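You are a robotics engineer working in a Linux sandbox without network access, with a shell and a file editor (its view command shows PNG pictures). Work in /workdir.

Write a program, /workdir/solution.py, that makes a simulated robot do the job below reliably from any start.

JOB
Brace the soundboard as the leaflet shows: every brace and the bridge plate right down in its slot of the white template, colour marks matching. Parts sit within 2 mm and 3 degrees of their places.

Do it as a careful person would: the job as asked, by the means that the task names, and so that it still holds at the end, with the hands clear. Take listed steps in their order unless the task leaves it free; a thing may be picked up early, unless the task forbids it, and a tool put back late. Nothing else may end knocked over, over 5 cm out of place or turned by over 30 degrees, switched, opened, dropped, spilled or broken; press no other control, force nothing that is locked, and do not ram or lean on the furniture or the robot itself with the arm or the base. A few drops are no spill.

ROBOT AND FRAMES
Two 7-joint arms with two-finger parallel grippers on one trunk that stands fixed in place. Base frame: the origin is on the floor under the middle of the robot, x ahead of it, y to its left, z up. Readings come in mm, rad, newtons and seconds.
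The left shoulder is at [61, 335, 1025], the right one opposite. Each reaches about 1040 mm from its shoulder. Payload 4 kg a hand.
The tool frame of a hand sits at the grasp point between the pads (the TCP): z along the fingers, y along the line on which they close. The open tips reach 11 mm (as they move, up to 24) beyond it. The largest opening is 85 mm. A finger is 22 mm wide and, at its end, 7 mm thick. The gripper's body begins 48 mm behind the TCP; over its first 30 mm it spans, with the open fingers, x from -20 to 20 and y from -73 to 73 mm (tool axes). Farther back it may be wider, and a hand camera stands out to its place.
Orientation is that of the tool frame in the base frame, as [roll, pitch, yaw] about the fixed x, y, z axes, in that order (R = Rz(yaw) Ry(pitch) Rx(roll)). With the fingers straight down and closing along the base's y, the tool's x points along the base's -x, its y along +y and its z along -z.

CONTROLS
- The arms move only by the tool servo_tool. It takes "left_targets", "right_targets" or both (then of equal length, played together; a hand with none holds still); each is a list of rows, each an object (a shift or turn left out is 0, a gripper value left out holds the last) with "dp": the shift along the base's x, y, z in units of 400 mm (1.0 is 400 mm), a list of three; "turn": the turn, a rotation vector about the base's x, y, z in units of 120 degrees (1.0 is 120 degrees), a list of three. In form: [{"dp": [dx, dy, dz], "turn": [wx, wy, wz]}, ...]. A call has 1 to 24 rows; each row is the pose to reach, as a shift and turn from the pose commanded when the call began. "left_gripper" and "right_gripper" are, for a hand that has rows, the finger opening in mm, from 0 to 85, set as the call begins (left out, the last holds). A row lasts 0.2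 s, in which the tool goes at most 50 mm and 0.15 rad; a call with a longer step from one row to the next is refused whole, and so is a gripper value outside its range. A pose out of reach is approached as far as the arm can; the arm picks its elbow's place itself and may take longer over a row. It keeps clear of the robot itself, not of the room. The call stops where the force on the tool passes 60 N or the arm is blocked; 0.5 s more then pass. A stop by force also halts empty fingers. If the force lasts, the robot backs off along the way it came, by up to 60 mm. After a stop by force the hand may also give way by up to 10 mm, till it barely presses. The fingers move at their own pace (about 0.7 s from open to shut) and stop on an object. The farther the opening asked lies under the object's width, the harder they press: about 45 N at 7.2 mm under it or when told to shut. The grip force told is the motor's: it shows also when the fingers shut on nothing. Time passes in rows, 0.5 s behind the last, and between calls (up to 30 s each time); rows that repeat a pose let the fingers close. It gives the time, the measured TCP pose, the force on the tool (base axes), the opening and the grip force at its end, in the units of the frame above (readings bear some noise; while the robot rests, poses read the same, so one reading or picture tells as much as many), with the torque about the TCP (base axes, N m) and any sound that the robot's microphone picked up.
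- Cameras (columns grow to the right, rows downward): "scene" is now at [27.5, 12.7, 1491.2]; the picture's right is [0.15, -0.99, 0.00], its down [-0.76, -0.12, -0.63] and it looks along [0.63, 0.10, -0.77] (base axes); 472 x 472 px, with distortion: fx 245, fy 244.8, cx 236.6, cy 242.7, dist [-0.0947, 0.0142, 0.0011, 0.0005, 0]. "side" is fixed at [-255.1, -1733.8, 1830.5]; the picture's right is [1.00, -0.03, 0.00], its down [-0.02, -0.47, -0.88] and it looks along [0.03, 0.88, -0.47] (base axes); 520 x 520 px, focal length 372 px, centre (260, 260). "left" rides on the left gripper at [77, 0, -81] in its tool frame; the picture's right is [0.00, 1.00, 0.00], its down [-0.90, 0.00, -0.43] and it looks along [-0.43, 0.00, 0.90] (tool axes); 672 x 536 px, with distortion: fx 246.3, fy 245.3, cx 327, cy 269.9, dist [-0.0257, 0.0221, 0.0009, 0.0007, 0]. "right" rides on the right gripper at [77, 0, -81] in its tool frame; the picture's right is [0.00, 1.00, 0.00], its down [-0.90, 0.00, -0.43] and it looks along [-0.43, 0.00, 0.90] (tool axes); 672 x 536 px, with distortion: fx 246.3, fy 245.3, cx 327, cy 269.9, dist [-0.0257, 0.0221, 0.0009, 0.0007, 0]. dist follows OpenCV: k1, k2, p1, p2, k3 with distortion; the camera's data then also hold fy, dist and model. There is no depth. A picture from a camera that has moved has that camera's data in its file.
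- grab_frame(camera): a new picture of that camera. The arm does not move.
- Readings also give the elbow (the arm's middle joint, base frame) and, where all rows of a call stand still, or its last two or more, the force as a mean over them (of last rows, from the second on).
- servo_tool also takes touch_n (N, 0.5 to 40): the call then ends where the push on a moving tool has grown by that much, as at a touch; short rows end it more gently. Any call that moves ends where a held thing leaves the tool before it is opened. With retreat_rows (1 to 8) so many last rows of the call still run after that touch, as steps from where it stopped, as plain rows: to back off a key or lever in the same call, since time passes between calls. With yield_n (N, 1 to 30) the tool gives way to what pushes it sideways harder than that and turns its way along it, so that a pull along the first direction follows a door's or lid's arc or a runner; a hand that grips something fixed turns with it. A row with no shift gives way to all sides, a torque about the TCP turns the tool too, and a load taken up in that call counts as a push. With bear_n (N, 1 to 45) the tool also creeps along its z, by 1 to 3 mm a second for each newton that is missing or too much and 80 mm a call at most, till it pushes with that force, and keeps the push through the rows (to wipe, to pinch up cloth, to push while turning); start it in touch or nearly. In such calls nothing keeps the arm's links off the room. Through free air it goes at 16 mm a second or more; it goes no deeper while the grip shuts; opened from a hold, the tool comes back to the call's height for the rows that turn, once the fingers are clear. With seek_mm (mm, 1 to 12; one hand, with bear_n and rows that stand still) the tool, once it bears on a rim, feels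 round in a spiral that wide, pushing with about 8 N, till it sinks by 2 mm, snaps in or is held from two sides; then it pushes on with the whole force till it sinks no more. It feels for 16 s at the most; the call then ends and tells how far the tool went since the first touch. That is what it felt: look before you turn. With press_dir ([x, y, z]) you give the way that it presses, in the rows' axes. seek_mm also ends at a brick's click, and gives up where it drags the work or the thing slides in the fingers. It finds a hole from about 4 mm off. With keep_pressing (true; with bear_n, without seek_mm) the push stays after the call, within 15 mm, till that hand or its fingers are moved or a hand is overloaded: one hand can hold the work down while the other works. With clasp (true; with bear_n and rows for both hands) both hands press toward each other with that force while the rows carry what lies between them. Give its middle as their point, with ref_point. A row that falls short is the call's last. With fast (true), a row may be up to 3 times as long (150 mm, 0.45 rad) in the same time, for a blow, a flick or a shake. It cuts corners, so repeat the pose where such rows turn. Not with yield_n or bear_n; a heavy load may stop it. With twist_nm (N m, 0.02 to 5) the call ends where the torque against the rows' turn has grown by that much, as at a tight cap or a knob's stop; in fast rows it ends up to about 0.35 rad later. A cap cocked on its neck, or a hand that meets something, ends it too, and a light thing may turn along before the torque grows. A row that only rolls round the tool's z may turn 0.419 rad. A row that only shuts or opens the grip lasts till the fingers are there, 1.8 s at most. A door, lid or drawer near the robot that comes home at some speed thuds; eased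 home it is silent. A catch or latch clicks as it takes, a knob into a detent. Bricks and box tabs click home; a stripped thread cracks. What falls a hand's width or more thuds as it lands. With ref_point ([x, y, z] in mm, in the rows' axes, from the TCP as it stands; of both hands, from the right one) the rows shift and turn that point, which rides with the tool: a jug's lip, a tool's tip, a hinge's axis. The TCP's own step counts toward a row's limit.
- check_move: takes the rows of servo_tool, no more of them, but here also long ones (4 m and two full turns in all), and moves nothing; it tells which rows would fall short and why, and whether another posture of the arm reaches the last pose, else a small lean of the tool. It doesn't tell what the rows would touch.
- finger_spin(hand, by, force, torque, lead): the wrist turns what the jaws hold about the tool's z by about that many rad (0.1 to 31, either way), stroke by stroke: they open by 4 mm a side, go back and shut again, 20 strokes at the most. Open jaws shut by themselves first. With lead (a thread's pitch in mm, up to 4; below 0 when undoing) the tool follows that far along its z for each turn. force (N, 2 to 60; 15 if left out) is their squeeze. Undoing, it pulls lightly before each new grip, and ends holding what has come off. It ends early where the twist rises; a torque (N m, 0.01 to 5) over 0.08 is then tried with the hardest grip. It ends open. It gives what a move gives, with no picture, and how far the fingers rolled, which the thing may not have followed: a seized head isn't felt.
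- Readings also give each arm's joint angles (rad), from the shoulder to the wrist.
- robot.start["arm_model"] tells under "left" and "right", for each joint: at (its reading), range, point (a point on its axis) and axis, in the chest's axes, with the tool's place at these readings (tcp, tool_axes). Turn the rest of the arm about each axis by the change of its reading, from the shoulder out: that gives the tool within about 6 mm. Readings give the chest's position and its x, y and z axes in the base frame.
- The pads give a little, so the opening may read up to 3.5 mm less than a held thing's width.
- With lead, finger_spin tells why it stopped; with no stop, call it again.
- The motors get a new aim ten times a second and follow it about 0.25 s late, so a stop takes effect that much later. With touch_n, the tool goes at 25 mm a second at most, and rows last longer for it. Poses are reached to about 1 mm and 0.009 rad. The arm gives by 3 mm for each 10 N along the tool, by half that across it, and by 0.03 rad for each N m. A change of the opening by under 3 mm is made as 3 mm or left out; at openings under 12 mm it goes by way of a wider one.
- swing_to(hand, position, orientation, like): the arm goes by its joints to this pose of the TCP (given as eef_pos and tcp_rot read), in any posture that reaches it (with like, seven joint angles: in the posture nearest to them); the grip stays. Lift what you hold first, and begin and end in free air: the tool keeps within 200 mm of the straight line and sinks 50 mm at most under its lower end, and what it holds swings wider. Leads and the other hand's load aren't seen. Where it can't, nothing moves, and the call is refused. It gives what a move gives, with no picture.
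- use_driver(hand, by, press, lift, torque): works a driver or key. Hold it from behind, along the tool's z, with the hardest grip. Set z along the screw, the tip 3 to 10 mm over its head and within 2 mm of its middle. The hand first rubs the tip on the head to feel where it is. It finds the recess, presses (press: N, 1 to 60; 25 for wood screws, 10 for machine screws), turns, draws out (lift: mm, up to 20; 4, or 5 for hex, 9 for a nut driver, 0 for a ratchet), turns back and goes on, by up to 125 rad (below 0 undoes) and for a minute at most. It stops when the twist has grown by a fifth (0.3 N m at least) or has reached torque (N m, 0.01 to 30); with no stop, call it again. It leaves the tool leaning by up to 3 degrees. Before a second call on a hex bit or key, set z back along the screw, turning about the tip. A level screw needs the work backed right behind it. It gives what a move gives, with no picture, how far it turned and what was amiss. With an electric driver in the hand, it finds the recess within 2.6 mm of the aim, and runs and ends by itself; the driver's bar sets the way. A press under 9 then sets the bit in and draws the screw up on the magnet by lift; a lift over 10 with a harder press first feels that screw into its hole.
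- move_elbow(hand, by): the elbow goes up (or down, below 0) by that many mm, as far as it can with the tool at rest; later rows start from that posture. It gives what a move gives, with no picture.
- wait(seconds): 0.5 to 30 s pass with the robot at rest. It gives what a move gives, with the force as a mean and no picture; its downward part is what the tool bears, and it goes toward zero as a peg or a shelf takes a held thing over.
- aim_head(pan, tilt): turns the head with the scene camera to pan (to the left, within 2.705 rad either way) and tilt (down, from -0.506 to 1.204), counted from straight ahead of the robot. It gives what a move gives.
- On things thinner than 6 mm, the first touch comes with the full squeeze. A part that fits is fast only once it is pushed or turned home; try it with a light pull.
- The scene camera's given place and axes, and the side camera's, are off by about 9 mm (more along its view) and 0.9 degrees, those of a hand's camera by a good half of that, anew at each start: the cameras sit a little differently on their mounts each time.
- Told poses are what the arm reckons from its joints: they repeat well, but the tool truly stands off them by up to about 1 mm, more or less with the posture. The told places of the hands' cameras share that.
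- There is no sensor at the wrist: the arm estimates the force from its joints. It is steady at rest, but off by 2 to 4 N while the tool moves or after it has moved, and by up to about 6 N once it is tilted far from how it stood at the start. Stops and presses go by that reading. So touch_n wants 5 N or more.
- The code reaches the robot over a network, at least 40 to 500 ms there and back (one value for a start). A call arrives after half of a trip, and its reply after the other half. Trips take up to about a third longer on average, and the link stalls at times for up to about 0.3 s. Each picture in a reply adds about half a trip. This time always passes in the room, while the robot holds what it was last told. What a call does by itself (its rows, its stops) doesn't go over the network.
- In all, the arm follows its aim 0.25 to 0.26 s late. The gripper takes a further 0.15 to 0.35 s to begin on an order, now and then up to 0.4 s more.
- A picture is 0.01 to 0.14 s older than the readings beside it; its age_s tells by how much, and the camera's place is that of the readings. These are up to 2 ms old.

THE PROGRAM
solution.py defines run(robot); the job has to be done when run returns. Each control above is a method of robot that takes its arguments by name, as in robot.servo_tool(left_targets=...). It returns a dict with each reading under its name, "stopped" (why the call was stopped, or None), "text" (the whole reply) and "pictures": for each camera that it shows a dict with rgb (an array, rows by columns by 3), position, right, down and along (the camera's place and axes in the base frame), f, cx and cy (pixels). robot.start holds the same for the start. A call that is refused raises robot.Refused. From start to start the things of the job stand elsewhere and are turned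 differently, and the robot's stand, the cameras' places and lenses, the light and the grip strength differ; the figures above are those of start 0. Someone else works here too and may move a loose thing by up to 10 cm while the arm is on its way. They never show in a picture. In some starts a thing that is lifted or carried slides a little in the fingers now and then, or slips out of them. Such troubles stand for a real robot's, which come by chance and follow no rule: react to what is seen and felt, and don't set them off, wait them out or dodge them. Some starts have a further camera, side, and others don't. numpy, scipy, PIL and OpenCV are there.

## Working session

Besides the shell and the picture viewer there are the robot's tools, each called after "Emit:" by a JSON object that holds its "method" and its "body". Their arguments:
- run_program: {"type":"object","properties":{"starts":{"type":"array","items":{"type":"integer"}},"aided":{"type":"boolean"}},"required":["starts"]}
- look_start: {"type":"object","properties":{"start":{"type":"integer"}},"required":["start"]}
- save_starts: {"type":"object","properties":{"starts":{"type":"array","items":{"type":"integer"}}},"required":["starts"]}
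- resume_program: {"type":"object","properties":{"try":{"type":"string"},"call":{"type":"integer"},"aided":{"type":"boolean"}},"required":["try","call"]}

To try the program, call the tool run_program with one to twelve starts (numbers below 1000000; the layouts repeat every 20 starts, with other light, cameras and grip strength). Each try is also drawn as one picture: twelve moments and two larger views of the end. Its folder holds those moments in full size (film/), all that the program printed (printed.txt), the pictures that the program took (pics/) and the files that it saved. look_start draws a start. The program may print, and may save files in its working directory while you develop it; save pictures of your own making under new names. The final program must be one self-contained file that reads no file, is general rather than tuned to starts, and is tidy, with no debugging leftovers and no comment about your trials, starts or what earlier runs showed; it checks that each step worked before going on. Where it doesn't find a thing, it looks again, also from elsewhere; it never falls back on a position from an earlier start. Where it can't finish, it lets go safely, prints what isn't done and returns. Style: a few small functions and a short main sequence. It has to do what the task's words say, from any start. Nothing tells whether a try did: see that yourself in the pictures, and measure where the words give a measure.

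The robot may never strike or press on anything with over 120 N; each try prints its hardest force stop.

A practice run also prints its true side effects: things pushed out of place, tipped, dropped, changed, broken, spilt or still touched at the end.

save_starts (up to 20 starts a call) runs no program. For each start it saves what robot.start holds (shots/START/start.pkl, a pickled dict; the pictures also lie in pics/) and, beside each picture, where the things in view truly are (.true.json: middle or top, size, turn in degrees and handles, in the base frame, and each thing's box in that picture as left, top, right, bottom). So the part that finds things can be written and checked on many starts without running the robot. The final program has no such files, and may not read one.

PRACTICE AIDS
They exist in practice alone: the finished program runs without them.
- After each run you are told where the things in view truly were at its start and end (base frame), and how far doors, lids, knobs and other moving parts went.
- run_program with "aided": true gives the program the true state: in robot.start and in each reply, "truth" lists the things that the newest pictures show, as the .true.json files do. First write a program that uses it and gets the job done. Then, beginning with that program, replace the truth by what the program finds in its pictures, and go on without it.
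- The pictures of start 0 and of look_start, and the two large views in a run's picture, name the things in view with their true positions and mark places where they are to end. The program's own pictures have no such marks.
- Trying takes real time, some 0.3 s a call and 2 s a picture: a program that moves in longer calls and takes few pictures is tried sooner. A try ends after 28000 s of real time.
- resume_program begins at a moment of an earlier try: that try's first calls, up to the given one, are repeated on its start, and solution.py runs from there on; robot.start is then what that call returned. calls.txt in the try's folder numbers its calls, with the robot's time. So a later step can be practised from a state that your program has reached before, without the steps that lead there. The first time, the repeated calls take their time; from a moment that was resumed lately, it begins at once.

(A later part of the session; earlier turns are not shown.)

Emit:
{"method": "run_program", "body": {"starts": [7]}}

```text
start 7: the program ran to its end; ended at 53 s after 44 calls; force stops 0; side effects: none; picture: runs/002_start7/film.png
truly, at the start (base frame, mm): red-marked cross brace middle [569.0, 243.0, 747.0], turned 4.0 degrees; blue-marked cross brace middle [612.0, -254.0, 747.0], turned 3.0 degrees; thick upper brace middle [462.0, -314.0, 748.0], turned 2.0 degrees; long tone bar middle [511.0, 390.0, 747.0], turned 168.0 degrees; short tone bar middle [515.0, 330.0, 747.0], turned 161.0 degrees; short brace middle [623.0, 289.0, 745.0], turned 24.0 degrees; short brace middle [738.0, 349.0, 745.0], turned 15.0 degrees; short brace middle [674.0, 342.0, 745.0], turned -78.0 degrees; short brace middle [507.0, -356.0, 745.0], turned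 -12.0 degrees; short brace middle [397.0, -358.0, 745.0], turned -51.0 degrees; short brace middle [671.0, -377.0, 745.0], turned 1.0 degrees; rosewood bridge plate middle [770.0, -369.0, 759.0], turned -7.0 degrees; spruce soundboard middle [552.0, -9.0, 754.0], turned -90.0 degrees; leaflet middle [849.0, 106.0, 873.0], turned -85.0 degrees; wing nut middle [557.0, 622.0, 759.0], turned -48.0 degrees; wing nut middle [602.0, 622.0, 759.0], turned -48.0 degrees
truly, at the end (base frame, mm): red-marked cross brace middle [569.0, 243.0, 747.0], turned 4.0 degrees; blue-marked cross brace middle [612.0, -254.0, 747.0], turned 3.0 degrees; thick upper brace middle [462.0, -314.0, 748.0], turned 2.0 degrees; long tone bar middle [511.0, 390.0, 747.0], turned 168.0 degrees; short tone bar middle [515.0, 330.0, 747.0], turned 161.0 degrees; short brace middle [623.0, 289.0, 745.0], turned 24.0 degrees; short brace middle [738.0, 349.0, 745.0], turned 15.0 degrees; short brace middle [674.0, 342.0, 745.0], turned -78.0 degrees; short brace middle [507.0, -356.0, 745.0], turned -12.0 degrees; short brace middle [397.0, -358.0, 745.0], turned -51.0 degrees; short brace middle [671.0, -377.0, 745.0], turned 1.0 degrees; rosewood bridge plate middle [770.0, -369.0, 759.0], turned -7.0 degrees; bridge plate rest middle [770.0, -369.0, 748.0], turned -97.0 degrees; spruce soundboard middle [552.0, -9.0, 754.0], turned -90.0 degrees; leaflet middle [849.0, 106.0, 873.0], turned -85.0 degrees; wing nut middle [557.0, 622.0, 759.0], turned -48.0 degrees
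act_force: [-1.5, -1.9, 0.3]
right_wrist_torque: [0.26, -0.22, -0.1]
right_finger_gap: 85.2
right_grasp_force: 0.0
right_joint angles: [-0.401, 1.557, -1.751, 1.361, 1.597, 1.752, 3.058]
right_elbow: [441.9, -505.9, 1037.0]
right hand out of reach, approached as far as the arm can: row 1 (row 1: joint 7 at its end (1 is at the shoulder); short by 31.0 mm and 0.14 rad)
right joints allow a turn about the tool's z of: [6.109, 0.0]
chest position: [-0.1, 0.1, 1024.9]
chest axes: [[1.0, 0.0, 0.0], [0.0, 1.0, 0.0], [0.0, 0.0, 1.0]]
head pan, tilt: [0.03, 0.846] []
taken dict_keys(['stopped', 'text', 'taken', 'pictures'])
left [570 243 900] clock: 49.5
left_eef_pos: [570.6, 243.9, 900.9]
left_tcp_rot: [3.141, 0.002, 3.141]
left_contact_force: [0.6, -2.4, -0.9]
left_wrist_torque: [0.25, 0.16, 0.0]
left_finger_gap: 85.2
left_grasp_force: 0.0
left_joint angles: [-0.426, 0.983, -1.257, 1.445, 0.937, 1.384, 2.279]
left_elbow: [372.0, 482.1, 1262.8]
right_eef_pos: [618.0, -253.8, 789.2]
right_tcp_rot: [-3.14, -0.003, -2.266]
right_contact_force: [-2.3, -2.5, -0.1]
right_wrist_torque: [0.36, -0.29, -0.07]
right_finger_gap: 85.2
right_grasp_force: 0.1
right_joint angles: [-0.4, 1.557, -1.749, 1.363, 1.595, 1.752, 3.056]
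right_elbow: [441.9, -505.9, 1037.0]
left joints allow a turn about the tool's z of: [0.873, -6.283]
chest position: [-0.1, 0.1, 1024.9]
chest axes: [[1.0, 0.0, 0.0], [0.0, 1.0, 0.0], [0.0, 0.0, 1.0]]
head pan, tilt: [0.03, 0.846] []
left [570 243 790] clock: 53.0
left_eef_pos: [570.3, 242.2, 827.1]
left_tcp_rot: [3.138, 0.0, 2.105]
left_contact_force: [-0.4, -1.6, -1.3]
left_wrist_torque: [0.16, 0.05, -0.06]
left_finger_gap: 85.2
left_grasp_force: 0.0
left_joint angles: [-0.408, 1.564, -1.883, 1.529, 1.58, 1.883, 3.058]
left_elbow: [441.1, 508.9, 1033.9]
left hand out of reach, approached as far as the arm can: row 9 (row 9: joint 7 at its end (1 is at the shoulder); short by 10.0 mm and 0.14 rad)
right_eef_pos: [618.0, -253.9, 789.2]
right_tcp_rot: [-3.14, -0.003, -2.266]
right_contact_force: [-2.4, -1.8, -0.5]
right_wrist_torque: [0.22, -0.33, -0.05]
right_finger_gap: 85.2
right_grasp_force: 0.1
right_joint angles: [-0.401, 1.557, -1.749, 1.363, 1.595, 1.751, 3.056]
right_elbow: [441.9, -505.9, 1037.0]
left joints allow a turn about the tool's z of: [0.0, -6.109]
chest position: [-0.1, 0.1, 1024.9]
chest axes: [[1.0, 0.0, 0.0], [0.0, 1.0, 0.0], [0.0, 0.0, 1.0]]
head pan, tilt: [0.03, 0.846] []
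taken dict_keys(['stopped', 'text', 'taken', 'pictures'])
```

```bash
cd /workdir; ls runs/002_start7 runs/002_start7/pics; cat runs/002_start7/calls.txt | cut -c1-150 | head -20; grep -E "^(right|left) \[|right_eef_pos|right_tcp_rot|right_joint|right joints|out of" runs/002_start7/printed.txt | head -100
```

```text
runs/002_start7:
calls.txt
film
film.png
pics
printed.txt
shots.pkl
solution.py

runs/002_start7/pics:
000_left.json
000_left.png
000_right.json
000_right.png
000_scene.json
000_scene.png
000_side.json
000_side.png
003_right.json
003_right.png
006_right.json
006_right.png
008_right.json
008_right.png
010_right.json
010_right.png
013_right.json
013_right.png
015_right.json
015_right.png
017_right.json
017_right.png
020_right.json
020_right.png
022_right.json
022_right.png
024_right.json
024_right.png
026_right.json
026_right.png
029_right.json
029_right.png
031_right.json
031_right.png
034_right.json
034_right.png
036_right.json
036_right.png
039_right.json
039_right.png
041_right.json
041_right.png
043_right.json
043_right.png
046_right.json
046_right.png
048_right.json
048_right.png
052_left.json
052_left.png
1 1.4 s servo_tool
2 3.9 s servo_tool
3 4.0 s grab_frame
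4 6.8 s servo_tool
5 6.9 s grab_frame
6 8.4 s servo_tool
7 8.5 s grab_frame
8 10.6 s servo_tool
9 10.7 s grab_frame
10 12.5 s servo_tool
11 12.6 s grab_frame
12 14.7 s servo_tool
13 14.8 s grab_frame
14 16.6 s servo_tool
15 16.7 s grab_frame
16 19.5 s servo_tool
17 19.5 s grab_frame
18 21.0 s servo_tool
19 21.1 s grab_frame
20 22.5 s servo_tool
left [ 400  450 1050] clock: 1.4
right_eef_pos: [536.5, -87.4, 1007.3]
right_tcp_rot: [-3.141, 0.0, -3.142]
right_joint angles: [0.185, 0.628, -0.545, 1.19, 0.314, 1.403, 2.447]
right [ 600  106 1020] clock: 3.9
right_eef_pos: [600.9, 104.5, 1020.1]
right_tcp_rot: [3.141, 0.607, 3.138]
right_joint angles: [0.716, 0.702, -0.318, 1.14, 0.796, 1.063, 1.906]
right joints allow a turn about the tool's z of: [5.934, -1.222]
right [730 230 960] clock: 6.8
right_eef_pos: [728.7, 231.5, 958.9]
right_tcp_rot: [3.141, 0.787, -3.14]
right_joint angles: [0.888, 1.344, -0.239, 0.052, 0.86, 1.257, 2.196]
right joints allow a turn about the tool's z of: [5.236, -0.873]
right [690 230 880] clock: 8.4
right_eef_pos: [691.5, 229.7, 884.2]
right_tcp_rot: [3.137, 0.796, 3.138]
right_joint angles: [0.895, 1.194, -0.148, 0.641, 0.944, 0.976, 1.801]
right joints allow a turn about the tool's z of: [5.236, -1.222]
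right [730 106 960] clock: 10.6
right_eef_pos: [729.3, 107.3, 956.9]
right_tcp_rot: [-3.136, 0.778, -3.135]
right_joint angles: [0.695, 0.922, -0.173, 0.995, 0.937, 0.833, 1.869]
right joints allow a turn about the tool's z of: [5.934, -1.222]
right [690 106 880] clock: 12.5
right_eef_pos: [690.2, 104.6, 879.0]
right_tcp_rot: [-3.138, 0.784, -3.137]
right_joint angles: [0.787, 0.937, -0.049, 1.229, 1.068, 0.667, 1.566]
right joints allow a turn about the tool's z of: [5.934, -1.571]
right [730 -20 960] clock: 14.7
right_eef_pos: [728.7, -18.5, 960.0]
right_tcp_rot: [3.135, 0.785, 3.133]
right_joint angles: [0.539, 0.726, -0.113, 1.388, 1.025, 0.576, 1.773]
right joints allow a turn about the tool's z of: [6.283, -1.396]
right [690 -20 880] clock: 16.6
right_eef_pos: [691.3, -20.5, 880.4]
right_tcp_rot: [-3.14, 0.787, -3.138]
right_joint angles: [0.737, 0.78, 0.155, 1.593, 1.251, 0.361, 1.368]
right joints allow a turn about the tool's z of: [6.283, -1.745]
right [560   0 950] clock: 19.5
right_eef_pos: [559.5, -1.2, 949.7]
right_tcp_rot: [3.138, -0.002, 3.138]
right_joint angles: [0.316, 0.846, -0.635, 1.011, 0.464, 1.41, 2.29]
right joints allow a turn about the tool's z of: [5.934, -0.873]
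right [600   0 950] clock: 21.0
right_eef_pos: [586.1, -0.6, 950.5]
right_tcp_rot: [3.142, -0.288, -3.138]
right_joint angles: [0.447, 1.208, -0.611, 0.185, 0.414, 2.023, 2.536]
right hand out of reach, approached as far as the arm can: row 3 (row 3: joint 6 at its end (1 is at the shoulder); short by 4.0 mm and 0.035 rad)
right joints allow a turn about the tool's z of: [5.585, -0.524]
right [520 110 850] clock: 22.5
right_eef_pos: [520.3, 110.5, 849.6]
right_tcp_rot: [-3.136, -0.352, -3.141]
right_joint angles: [0.597, 1.33, -0.623, 0.262, 0.36, 1.854, 2.356]
right joints allow a turn about the tool's z of: [5.411, -0.698]
right [650 110 850] clock: 24.2
right_eef_pos: [530.7, 109.6, 849.4]
right_tcp_rot: [-3.14, -0.353, -3.14]
right_joint angles: [0.646, 1.414, -0.604, 0.026, 0.372, 1.979, 2.419]
right hand out of reach, approached as far as the arm can: row 1 (row 1: joint 4 at its end (1 is at the shoulder); short by 33.0 mm and 0.0 rad)
right joints allow a turn about the tool's z of: [5.411, -0.524]
right [520   0 850] clock: 26.8
right_eef_pos: [520.3, 1.5, 850.4]
right_tcp_rot: [3.14, -0.349, -3.14]
right_joint angles: [0.326, 1.093, -0.59, 0.867, 0.293, 1.555, 2.398]
right joints allow a turn about the tool's z of: [5.934, -0.873]
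right [650   0 850] clock: 29.3
right_eef_pos: [600.6, -0.4, 850.2]
right_tcp_rot: [3.14, -0.347, -3.14]
right_joint angles: [0.456, 1.395, -0.524, 0.072, 0.34, 1.988, 2.602]
right hand out of reach, approached as far as the arm can: row 2 (row 2: joint 4 at its end (1 is at the shoulder); short by 6.0 mm and 0.0 rad)
right joints allow a turn about the tool's z of: [5.585, -0.349]
right [ 520 -110  850] clock: 32.1
right_eef_pos: [520.7, -109.2, 849.6]
right_tcp_rot: [-3.141, -0.349, 3.136]
right_joint angles: [0.106, 0.981, -0.59, 1.14, 0.305, 1.44, 2.506]
right joints allow a turn about the tool's z of: [6.283, -0.873]
right [ 650 -110  850] clock: 36.7
right_eef_pos: [648.2, -111.0, 850.1]
right_tcp_rot: [3.14, -0.342, -3.14]
right_joint angles: [0.318, 1.388, 0.602, 0.038, -0.709, 2.047, 2.813]
right joints allow a turn about the tool's z of: [0.0, 0.0]
right [ 600 -300  900] clock: 39.4
right_eef_pos: [601.3, -299.5, 900.3]
right_tcp_rot: [3.14, -0.005, -3.14]
right_joint angles: [0.026, 0.679, -0.047, 1.363, 0.031, 1.105, 3.067]
right joints allow a turn about the tool's z of: [6.283, -0.698]
right [ 760 -370  820] clock: 41.1
right_eef_pos: [760.0, -370.4, 820.1]
right_tcp_rot: [-3.138, -0.005, 3.136]
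right_joint angles: [-0.161, 1.239, -0.504, 0.511, 0.482, 1.454, 3.056]
right joints allow a turn about the tool's z of: [6.283, 0.0]
right [ 620 -254  790] clock: 42.9
right_eef_pos: [619.9, -254.4, 790.3]
right_tcp_rot: [-3.14, 0.004, -3.14]
right_joint angles: [-0.157, 0.948, -0.559, 1.372, 0.552, 0.976, 2.62]
right joints allow a turn about the tool's z of: [6.283, -0.698]
right [ 620 -254  790] clock: 45.8
right_eef_pos: [619.8, -253.1, 789.3]
right_tcp_rot: [3.141, -0.001, -2.266]
```

```bash
cd /workdir; python3 -c "
import cv2,numpy as np
d='runs/002_start7/pics/'
for n in ('003','010','013'):
    i=cv2.imread(d+n+'_right.png')[::-1,::-1]
    cv2.imwrite(f'v/leaf_{n}.png',cv2.resize(i,None,fx=2,fy=2,interpolation=cv2.INTER_CUBIC))
"
```

```text
(no output)
```

View /workdir/v/leaf_010.png

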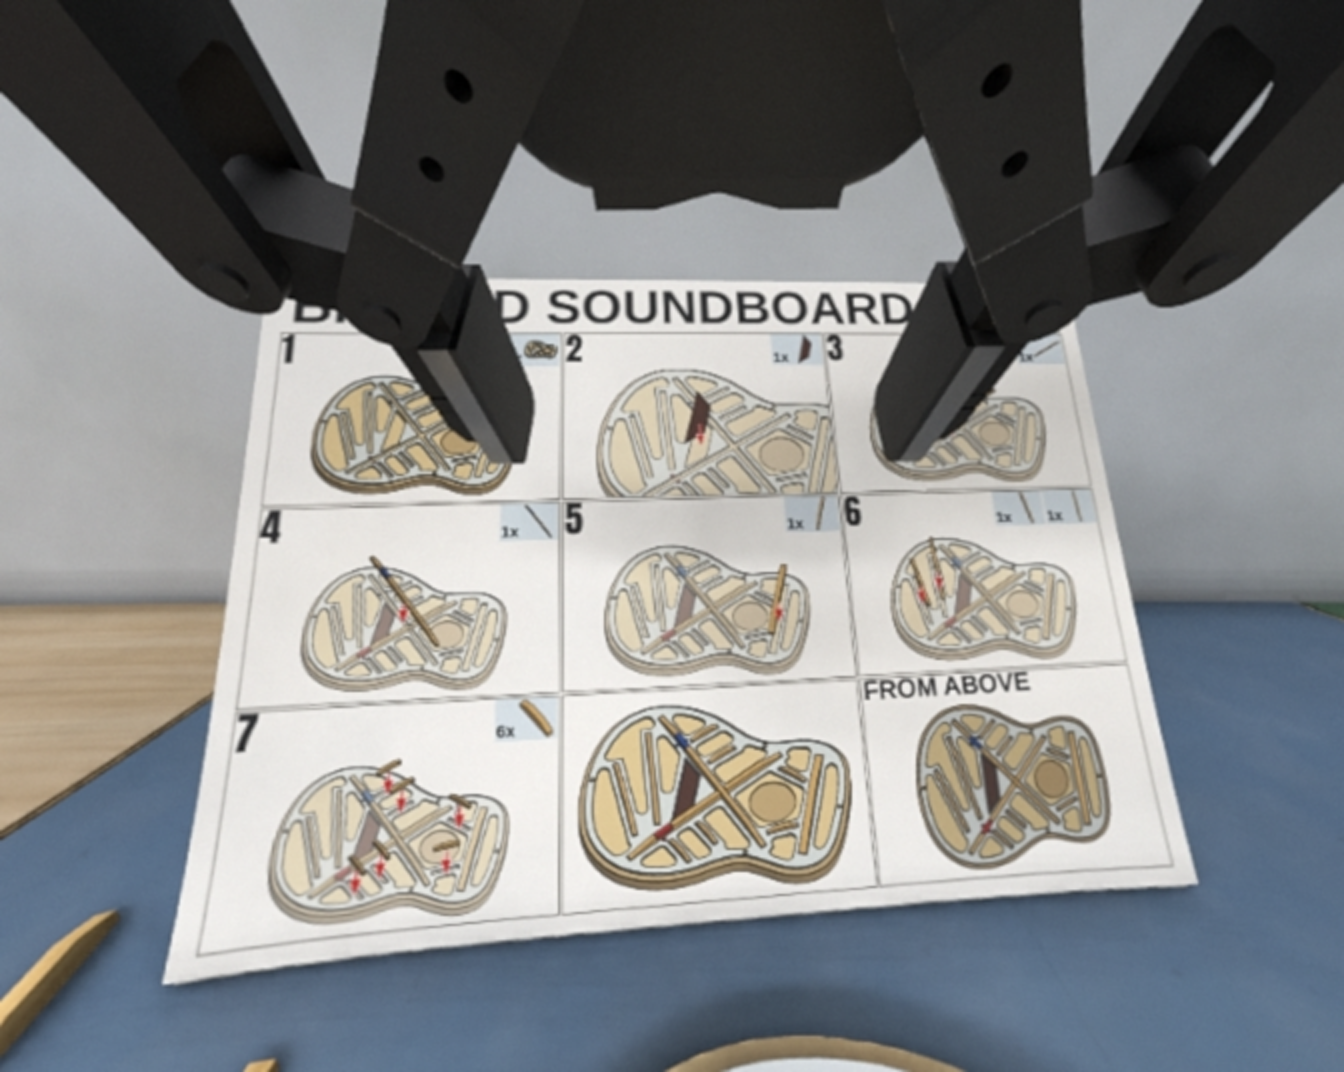

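View /workdir/v/leaf_013.png

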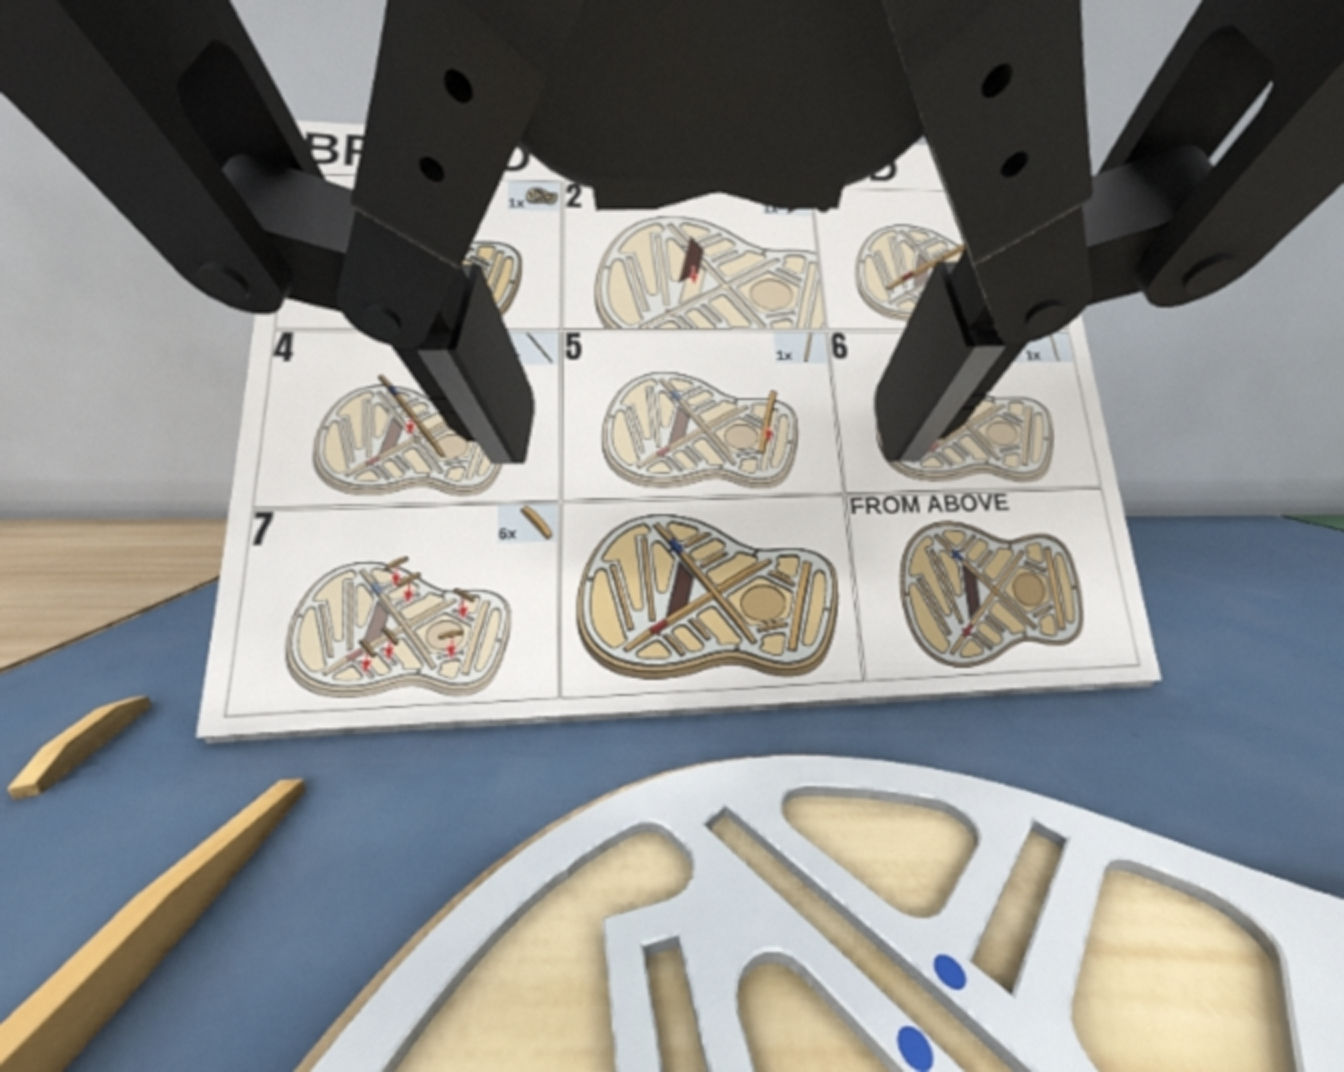

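```bash
cd /workdir; python3 -c "
import cv2,numpy as np
d='runs/002_start7/pics/'
def m(ns,o):
    ims=[cv2.imread(d+n+'.png') for n in ns]
    cv2.imwrite(o,np.vstack([np.hstack(ims[:2]),np.hstack(ims[2:])]))
m(['020_right','024_right','029_right','034_right'],'v/a.png')
m(['039_right','041_right','046_right','052_left'],'v/b.png')
"
```

```text
(no output)
```

View /workdir/v/a.png

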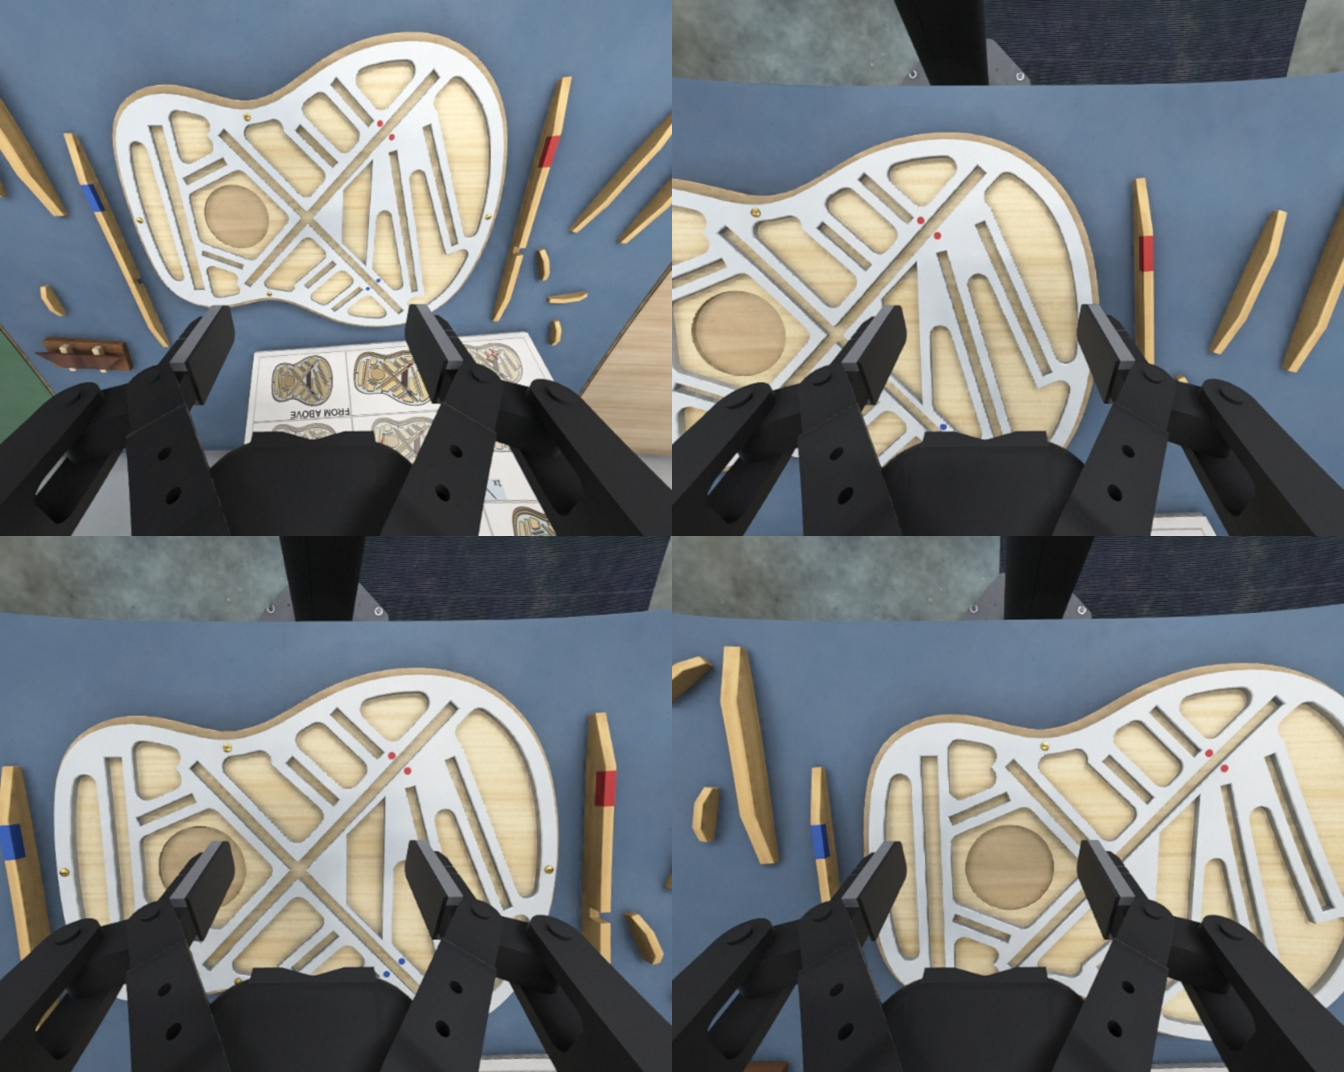

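View /workdir/v/b.png

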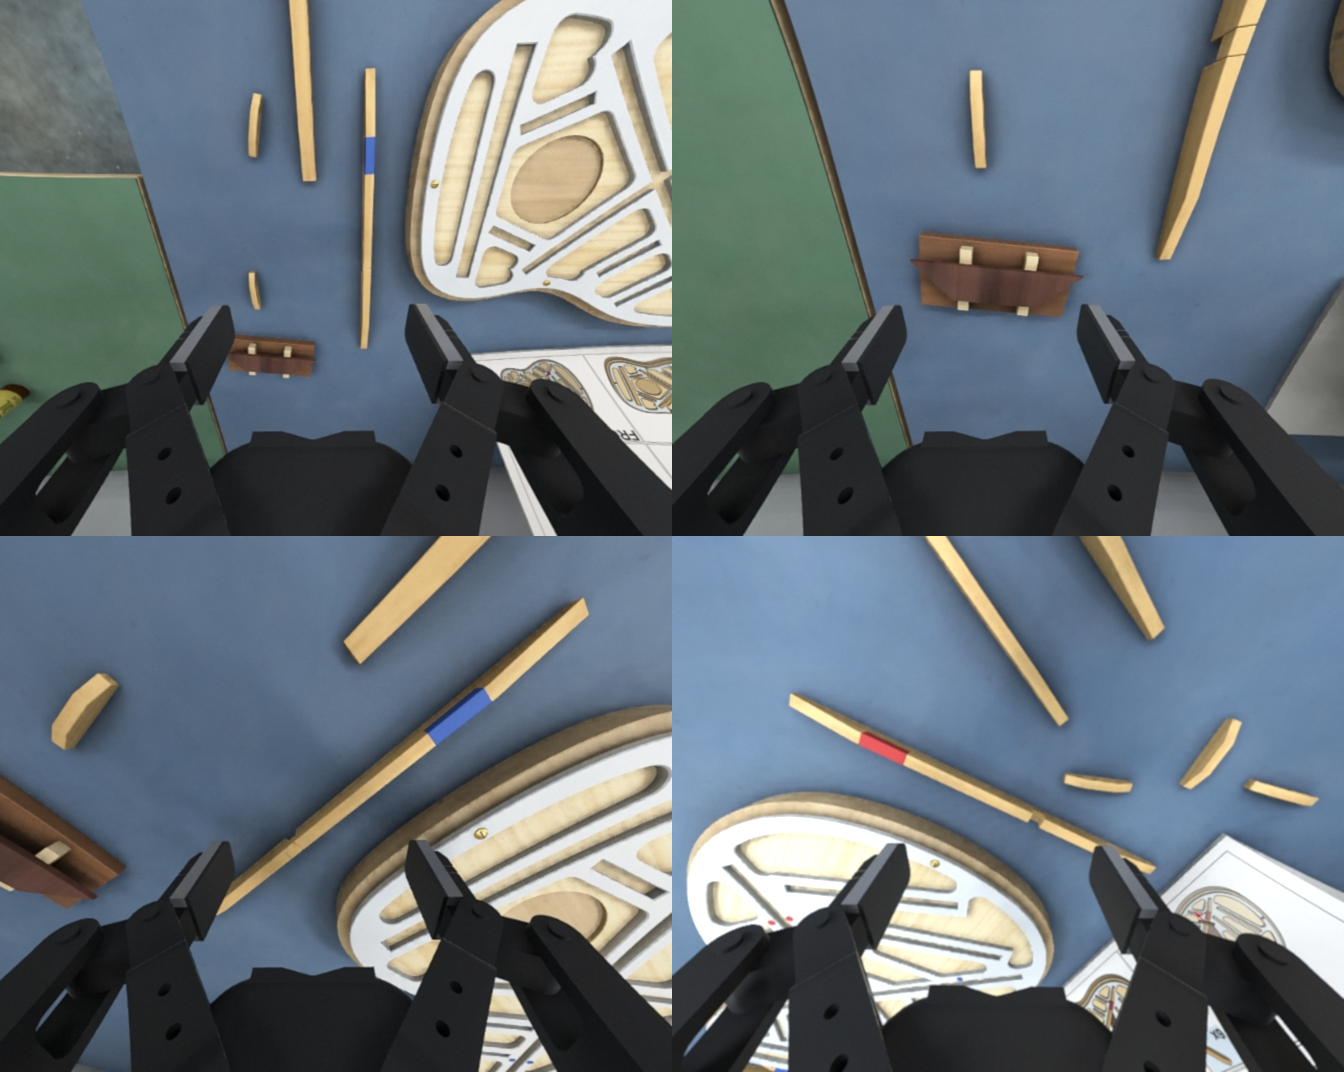

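Emit:
{"method": "look_start", "body": {"start": 13}}

```text
clock: 0.0
left_eef_pos: [333.0, 509.8, 1000.8]
left_tcp_rot: [-3.141, 0.0, -3.14]
left_contact_force: [0.0, 0.0, 0.0]
left_wrist_torque: [0.0, 0.0, 0.0]
left_finger_gap: 85.3
left_grasp_force: 0.0
left_joint angles: [-0.157, 0.098, 0.473, 1.92, -0.049, 1.136, -2.494]
left_elbow: [101.9, 343.1, 1443.0]
right_eef_pos: [371.5, 59.7, 1081.9]
right_tcp_rot: [3.14, -0.002, -3.142]
right_contact_force: [0.0, 0.0, 0.0]
right_wrist_torque: [0.0, 0.0, 0.0]
right_finger_gap: 85.3
right_grasp_force: 0.0
right_joint angles: [0.911, 0.454, 0.033, 1.155, -0.016, 1.534, 2.258]
right_elbow: [176.9, -188.0, 1402.9]
chest position: [-0.0, 0.1, 1024.8]
chest axes: [[1.0, 0.0004, 0.0], [-0.0004, 1.0, 0.0], [0.0, 0.0, 1.0]]
head pan, tilt: [0.323, 1.108]
pictures: runs/003_start13/pics/000_scene.png, runs/003_start13/pics/000_right.png, runs/003_start13/pics/000_left.png, runs/003_start13/pics/000_side.png
```

```bash
cd /workdir; python3 -c "
import cv2,numpy as np,pickle
ims=[]
for s in range(20):
    st=pickle.load(open(f'shots/{s}/start.pkl','rb'))
    print(s,st['left_joint angles'],st['right_joint angles'],[ (st['pictures'][c]['f'],st['pictures'][c]['cx'],st['pictures'][c]['cy'],list(st['pictures'][c]['dist'][:2])) for c in ('left','right')][0])
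    i=cv2.imread(f'shots/{s}/pics/000_right.png')[100:400,140:560]
    ims.append(cv2.resize(i,None,fx=.8,fy=.8,interpolation=cv2.INTER_AREA))
cv2.imwrite('v/a.png',np.vstack([np.hstack(ims[i*4:i*4+4]) for i in range(5)]))
" | sed 's/np.float64//g'
```

```text
0 [0.229, 0.351, 0.623, 1.346, -0.202, 1.508, -2.766] [0.813, 0.37, -0.009, 1.319, 0.003, 1.452, 2.32] (246.3, 327.0, 269.9, [(-0.0257), (0.0221)])
1 [0.166, 0.476, 0.702, 1.51, -0.316, 1.272, -2.566] [0.611, 0.297, -0.18, 1.48, 0.052, 1.37, 2.349] (246.3, 327.0, 269.9, [(-0.0257), (0.0221)])
2 [-0.262, 0.4, -0.71, 1.431, 0.26, 1.407, 2.69] [-0.075, 0.351, -0.737, 1.515, 0.237, 1.368, 2.463] (246.3, 327.0, 269.9, [(-0.0257), (0.0221)])
3 [-0.309, 0.408, 0.515, 1.241, -0.197, 1.541, -2.349] [0.766, 0.347, -0.037, 1.414, 0.012, 1.379, 2.339] (246.3, 327.0, 269.9, [(-0.0257), (0.0221)])
4 [0.546, 0.511, 0.916, 1.511, -0.412, 1.323, -2.733] [0.745, 0.295, -0.019, 1.365, 0.005, 1.48, 2.379] (246.3, 327.0, 269.9, [(-0.0257), (0.0221)])
5 [0.007, 0.302, 0.621, 1.491, -0.176, 1.407, -2.52] [0.862, 0.464, -0.01, 1.414, 0.005, 1.264, 2.269] (246.3, 327.0, 269.9, [(-0.0257), (0.0221)])
6 [0.45, 0.349, 0.894, 1.41, -0.271, 1.51, -2.712] [0.742, 0.328, -0.037, 1.501, 0.014, 1.312, 2.363] (246.3, 327.0, 269.9, [(-0.0257), (0.0221)])
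7 [-0.867, 0.668, -1.585, 1.627, 0.668, 1.536, 2.393] [0.185, 0.628, -0.545, 1.19, 0.314, 1.403, 2.447] (246.3, 327.0, 269.9, [(-0.0257), (0.0221)])
8 [-0.894, 0.518, -1.463, 1.55, 0.517, 1.534, 2.567] [-0.164, 0.532, -0.808, 1.361, 0.38, 1.405, 2.506] (246.3, 327.0, 269.9, [(-0.0257), (0.0221)])
9 [0.408, 0.333, 0.841, 1.527, -0.251, 1.391, -2.691] [0.606, 0.298, -0.168, 1.566, 0.051, 1.283, 2.36] (246.3, 327.0, 269.9, [(-0.0257), (0.0221)])
10 [0.414, 0.312, 0.873, 1.436, -0.239, 1.503, -2.69] [0.761, 0.358, -0.035, 1.503, 0.012, 1.279, 2.344] (246.3, 327.0, 269.9, [(-0.0257), (0.0221)])
11 [0.644, 0.442, 1.44, 1.545, -0.438, 1.539, -2.344] [0.764, 0.288, 0.014, 1.372, -0.003, 1.48, 2.393] (246.3, 327.0, 269.9, [(-0.0257), (0.0221)])
12 [0.564, 0.534, 1.265, 1.557, -0.51, 1.428, -2.405] [0.817, 0.356, 0.014, 1.347, -0.003, 1.438, 2.34] (246.3, 327.0, 269.9, [(-0.0257), (0.0221)])
13 [-0.157, 0.098, 0.473, 1.92, -0.049, 1.136, -2.494] [0.911, 0.454, 0.033, 1.155, -0.016, 1.534, 2.258] (246.3, 327.0, 269.9, [(-0.0257), (0.0221)])
14 [0.541, 0.567, 1.148, 1.513, -0.522, 1.4, -2.503] [0.829, 0.372, 0.016, 1.342, -0.005, 1.424, 2.325] (246.3, 327.0, 269.9, [(-0.0257), (0.0221)])
15 [-0.583, 0.572, -0.993, 1.532, 0.49, 1.302, 2.674] [0.581, 0.276, -0.206, 1.445, 0.058, 1.424, 2.351] (246.3, 327.0, 269.9, [(-0.0257), (0.0221)])
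16 [0.265, 0.543, 1.011, 1.485, -0.461, 1.368, -2.37] [0.782, 0.365, -0.014, 1.508, 0.007, 1.267, 2.347] (246.3, 327.0, 269.9, [(-0.0257), (0.0221)])
17 [-0.581, 0.74, -1.199, 1.395, 0.684, 1.459, 2.545] [0.483, 0.41, -0.157, 1.339, 0.061, 1.396, 2.501] (246.3, 327.0, 269.9, [(-0.0257), (0.0221)])
18 [-0.686, 0.485, -1.21, 1.573, 0.457, 1.403, 2.58] [-0.028, 0.344, -0.705, 1.421, 0.22, 1.459, 2.47] (246.3, 327.0, 269.9, [(-0.0257), (0.0221)])
19 [0.487, 0.576, 1.023, 1.431, -0.49, 1.403, -2.599] [0.164, 0.642, -0.567, 1.243, 0.339, 1.347, 2.428] (246.3, 327.0, 269.9, [(-0.0257), (0.0221)])
```

View /workdir/v/a.png

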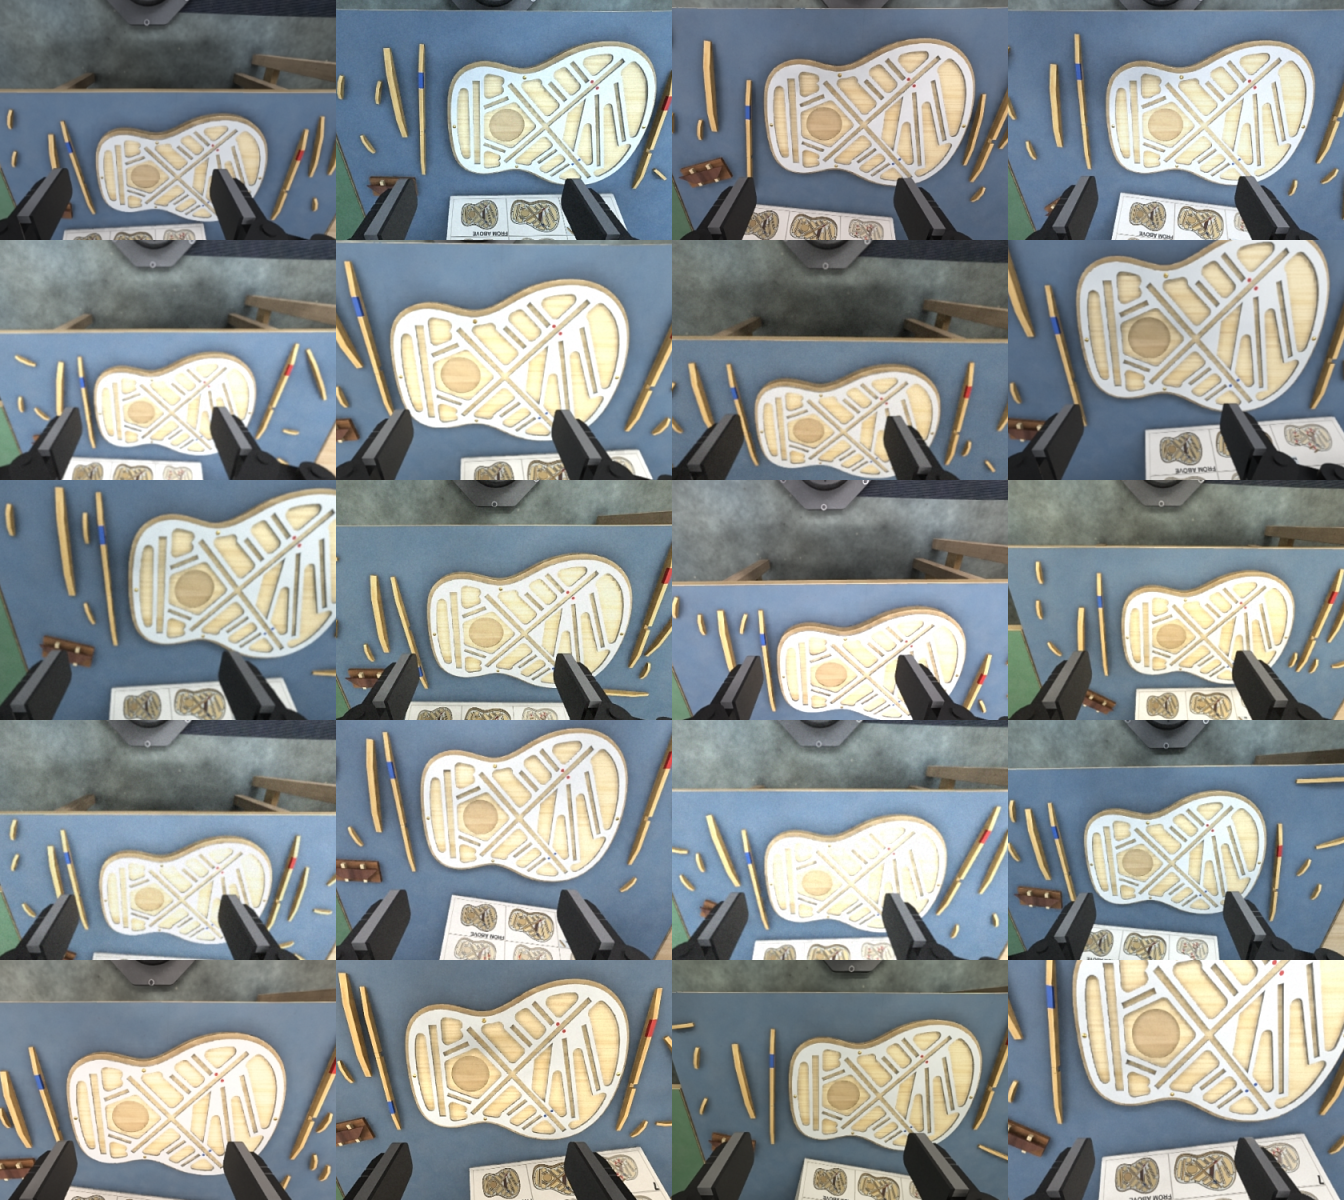

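```bash
cd /workdir; cat > base_explore.py <<'E'
import numpy as np, pickle
from scipy.spatial.transform import Rotation as Rot
DOWN=np.diag([-1.,1,-1])
def ori(yaw,pitch=0,roll=0): return Rot.from_euler('ZYX',[yaw,-pitch,roll],degrees=True).as_matrix()@DOWN
LOG=[]; SHOTS=[]
class Arm:
    def __init__(s,robot,h):
        s.r=robot; s.h=h; s.upd(robot.start); s.yaw=0
    def upd(s,d):
        s.d=d; s.p=np.array(d[s.h+'_eef_pos']); s.R=Rot.from_euler('xyz',d[s.h+'_tcp_rot']).as_matrix()
    def rel(s,dp,w=(0,0,0),grip=None,n=None,hold=0,**kw):
        dp=np.array(dp,float); w=np.array(w,float)
        n=n or int(max(1,np.ceil(np.linalg.norm(dp)/45),np.ceil(np.linalg.norm(w)/0.14)))
        rows=[{'dp':list(dp*min(i+1,n)/n/400),'turn':list(np.degrees(w)*min(i+1,n)/n/120)} for i in range(n+hold)]
        a={s.h+'_targets':rows}
        if grip is not None: a[s.h+'_gripper']=grip
        d=s.r.servo_tool(**a,**kw); s.upd(d)
        LOG.append((s.h,dp,w,grip,kw,{k:v for k,v in d.items() if k!='pictures'}))
        if 'out of reach' in d['text'] or d['stopped']: print(s.h,s.p,d['stopped'],[l for l in d['text'].split('\n') if 'reach' in l])
        return d
    def go(s,p,R=None,grip=None,**kw):
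        R=s.R if R is None else R
        return s.rel(np.array(p)-s.p,Rot.from_matrix(R@s.R.T).as_rotvec(),grip,**kw)
    def goy(s,p,yaw,pitch=0,roll=0,**kw):
        n=int(abs(yaw-s.yaw)//150)+1; p0=s.p.copy(); y0=s.yaw
        for i in range(1,n+1): s.go(p0+(np.array(p)-p0)*i/n,ori(y0+(yaw-y0)*i/n,pitch,roll),**kw)
        s.yaw=yaw
    def snap(s,tag='',cam=None):
        d=s.r.grab_frame(camera=cam or s.h); SHOTS.append(dict(hand=s.h,tag=tag,p=s.p,R=s.R,gap=s.d[s.h+'_finger_gap'],pic=d['pictures'][cam or s.h]))
def save():
    pickle.dump(SHOTS,open('shots.pkl','wb')); pickle.dump(LOG,open('log.pkl','wb'))
E
cat base_explore.py > solution.py; cat >> solution.py <<'E'
def run(robot):
    L,R=Arm(robot,'left'),Arm(robot,'right')
    L.go([350,500,1050])
    c=np.array([552,-9,0.])
    R.go([560,-9,930],grip=85)
    for yaw in (0,-90,-180,-270):
        h=np.array([np.cos(np.radians(yaw)),np.sin(np.radians(yaw)),0])
        R.goy(c+h*50+[0,0,930],yaw); R.snap('t')
        for dx,dy in ((-70,-110),(60,-110),(70,0),(-70,0),(-70,110),(60,110)):
            R.goy(c+[dx,dy,815]+h*(25 if yaw!=-180 else 45),yaw); R.snap('t')
        R.go(R.p+[0,0,60])
    R.goy(c+[-40,0,870],-180); R.goy(c+[-40,0,870],0,20); R.snap('t'); R.goy(c+[0,0,870],0,-20); R.snap('t')
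    R.goy(c+[0,0,870],0,0,20); R.snap('t'); R.goy(c+[0,0,870],0,0,-20); R.snap('t')
    R.goy(c+[0,0,850],0)
    for g in (60,40,30,20,12,6,0):
        R.rel([0,0,0],grip=g,hold=4); R.snap('g')
    R.rel([0,0,0],grip=85,hold=3)
    for d in (0.1,0.1,0.2,0.2,-0.2,-0.2,0.5,-0.5,1,-1,2,-2): R.rel([d,d,0],[0,0,d*0.003])
    for d in (0.1,0.1,0.2,0.2,-0.2,-0.2,0.5,-0.5,1,-1,2,-2): R.rel([d,d,0],[0,0,d*0.003],hold=4)
    for d in (-8,8,-8,8): R.rel([0,0,d],n=4,hold=2)
    for d in (-8,8,-8,8): R.rel([0,0,d],n=8,touch_n=8)
    R.go([600,-254,850])
    for x in (500,612,720):
        R.goy([x,-290,790],-90); R.snap('blue')
    R.go(R.p+[0,0,30])
    for x in (400,462,520): 
        R.goy([x,-350,785],-90); R.snap('thick')
    R.go(R.p+[0,0,30]); R.goy([770,-390,800],-90); R.snap('plate'); R.goy([790,-369,800],0); R.snap('plate');  R.goy([745,-369,800],-180); R.snap('plate')
    R.goy([671,-377,820],-180);R.goy([671,-390,780],-90); R.snap('short')
    R.goy([500,-400,950],-90)
    L.go([570,243,900])
    for x in (480,569,660):
        L.goy([x,270,800],90); L.snap('red')
    for x in (470,550):
        for y in (350,420):
            L.goy([x,y,790],80); L.snap('tone')
    L.goy([570,243,830],180);L.goy([570,215,800],270); L.snap('red')
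    save()
E
```

```text
(no output)
```

Emit:
{"method": "run_program", "body": {"starts": [7]}}

```text
start 7: the program ran to its end; ended at 185 s after 164 calls; force stops 0; side effects: none; picture: runs/004_start7/film.png
truly, at the start (base frame, mm): red-marked cross brace middle [569.0, 243.0, 747.0], turned 4.0 degrees; blue-marked cross brace middle [612.0, -254.0, 747.0], turned 3.0 degrees; thick upper brace middle [462.0, -314.0, 748.0], turned 2.0 degrees; long tone bar middle [511.0, 390.0, 747.0], turned 168.0 degrees; short tone bar middle [515.0, 330.0, 747.0], turned 161.0 degrees; short brace middle [623.0, 289.0, 745.0], turned 24.0 degrees; short brace middle [738.0, 349.0, 745.0], turned 15.0 degrees; short brace middle [674.0, 342.0, 745.0], turned -78.0 degrees; short brace middle [507.0, -356.0, 745.0], turned -12.0 degrees; short brace middle [397.0, -358.0, 745.0], turned -51.0 degrees; short brace middle [671.0, -377.0, 745.0], turned 1.0 degrees; rosewood bridge plate middle [770.0, -369.0, 759.0], turned -7.0 degrees; spruce soundboard middle [552.0, -9.0, 754.0], turned -90.0 degrees; leaflet middle [849.0, 106.0, 873.0], turned -85.0 degrees; wing nut middle [557.0, 622.0, 759.0], turned -48.0 degrees; wing nut middle [602.0, 622.0, 759.0], turned -48.0 degrees
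truly, at the end (base frame, mm): red-marked cross brace middle [569.0, 243.0, 747.0], turned 4.0 degrees; blue-marked cross brace middle [612.0, -254.0, 747.0], turned 3.0 degrees; thick upper brace middle [462.0, -314.0, 748.0], turned 2.0 degrees; long tone bar middle [511.0, 390.0, 747.0], turned 168.0 degrees; short tone bar middle [515.0, 330.0, 747.0], turned 161.0 degrees; short brace middle [623.0, 289.0, 745.0], turned 24.0 degrees; short brace middle [674.0, 342.0, 745.0], turned -78.0 degrees; short brace middle [507.0, -356.0, 745.0], turned -12.0 degrees; short brace middle [397.0, -358.0, 745.0], turned -51.0 degrees; short brace middle [671.0, -377.0, 745.0], turned 1.0 degrees; rosewood bridge plate middle [770.0, -369.0, 759.0], turned -7.0 degrees; spruce soundboard middle [552.0, -9.0, 754.0], turned -90.0 degrees; leaflet middle [849.0, 106.0, 873.0], turned -85.0 degrees; bridge plate rest middle [770.0, -369.0, 748.0], turned -97.0 degrees; wing nut middle [557.0, 622.0, 759.0], turned -48.0 degrees; wing nut middle [602.0, 622.0, 759.0], turned -48.0 degrees
right [ 788.7 -369.8  800. ] None ['right hand out of reach, approached as far as the arm can: row 12 (row 12: joint 7 at its end (1 is at the shoulder); short by 2.0 mm and 0.105 rad)']
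```

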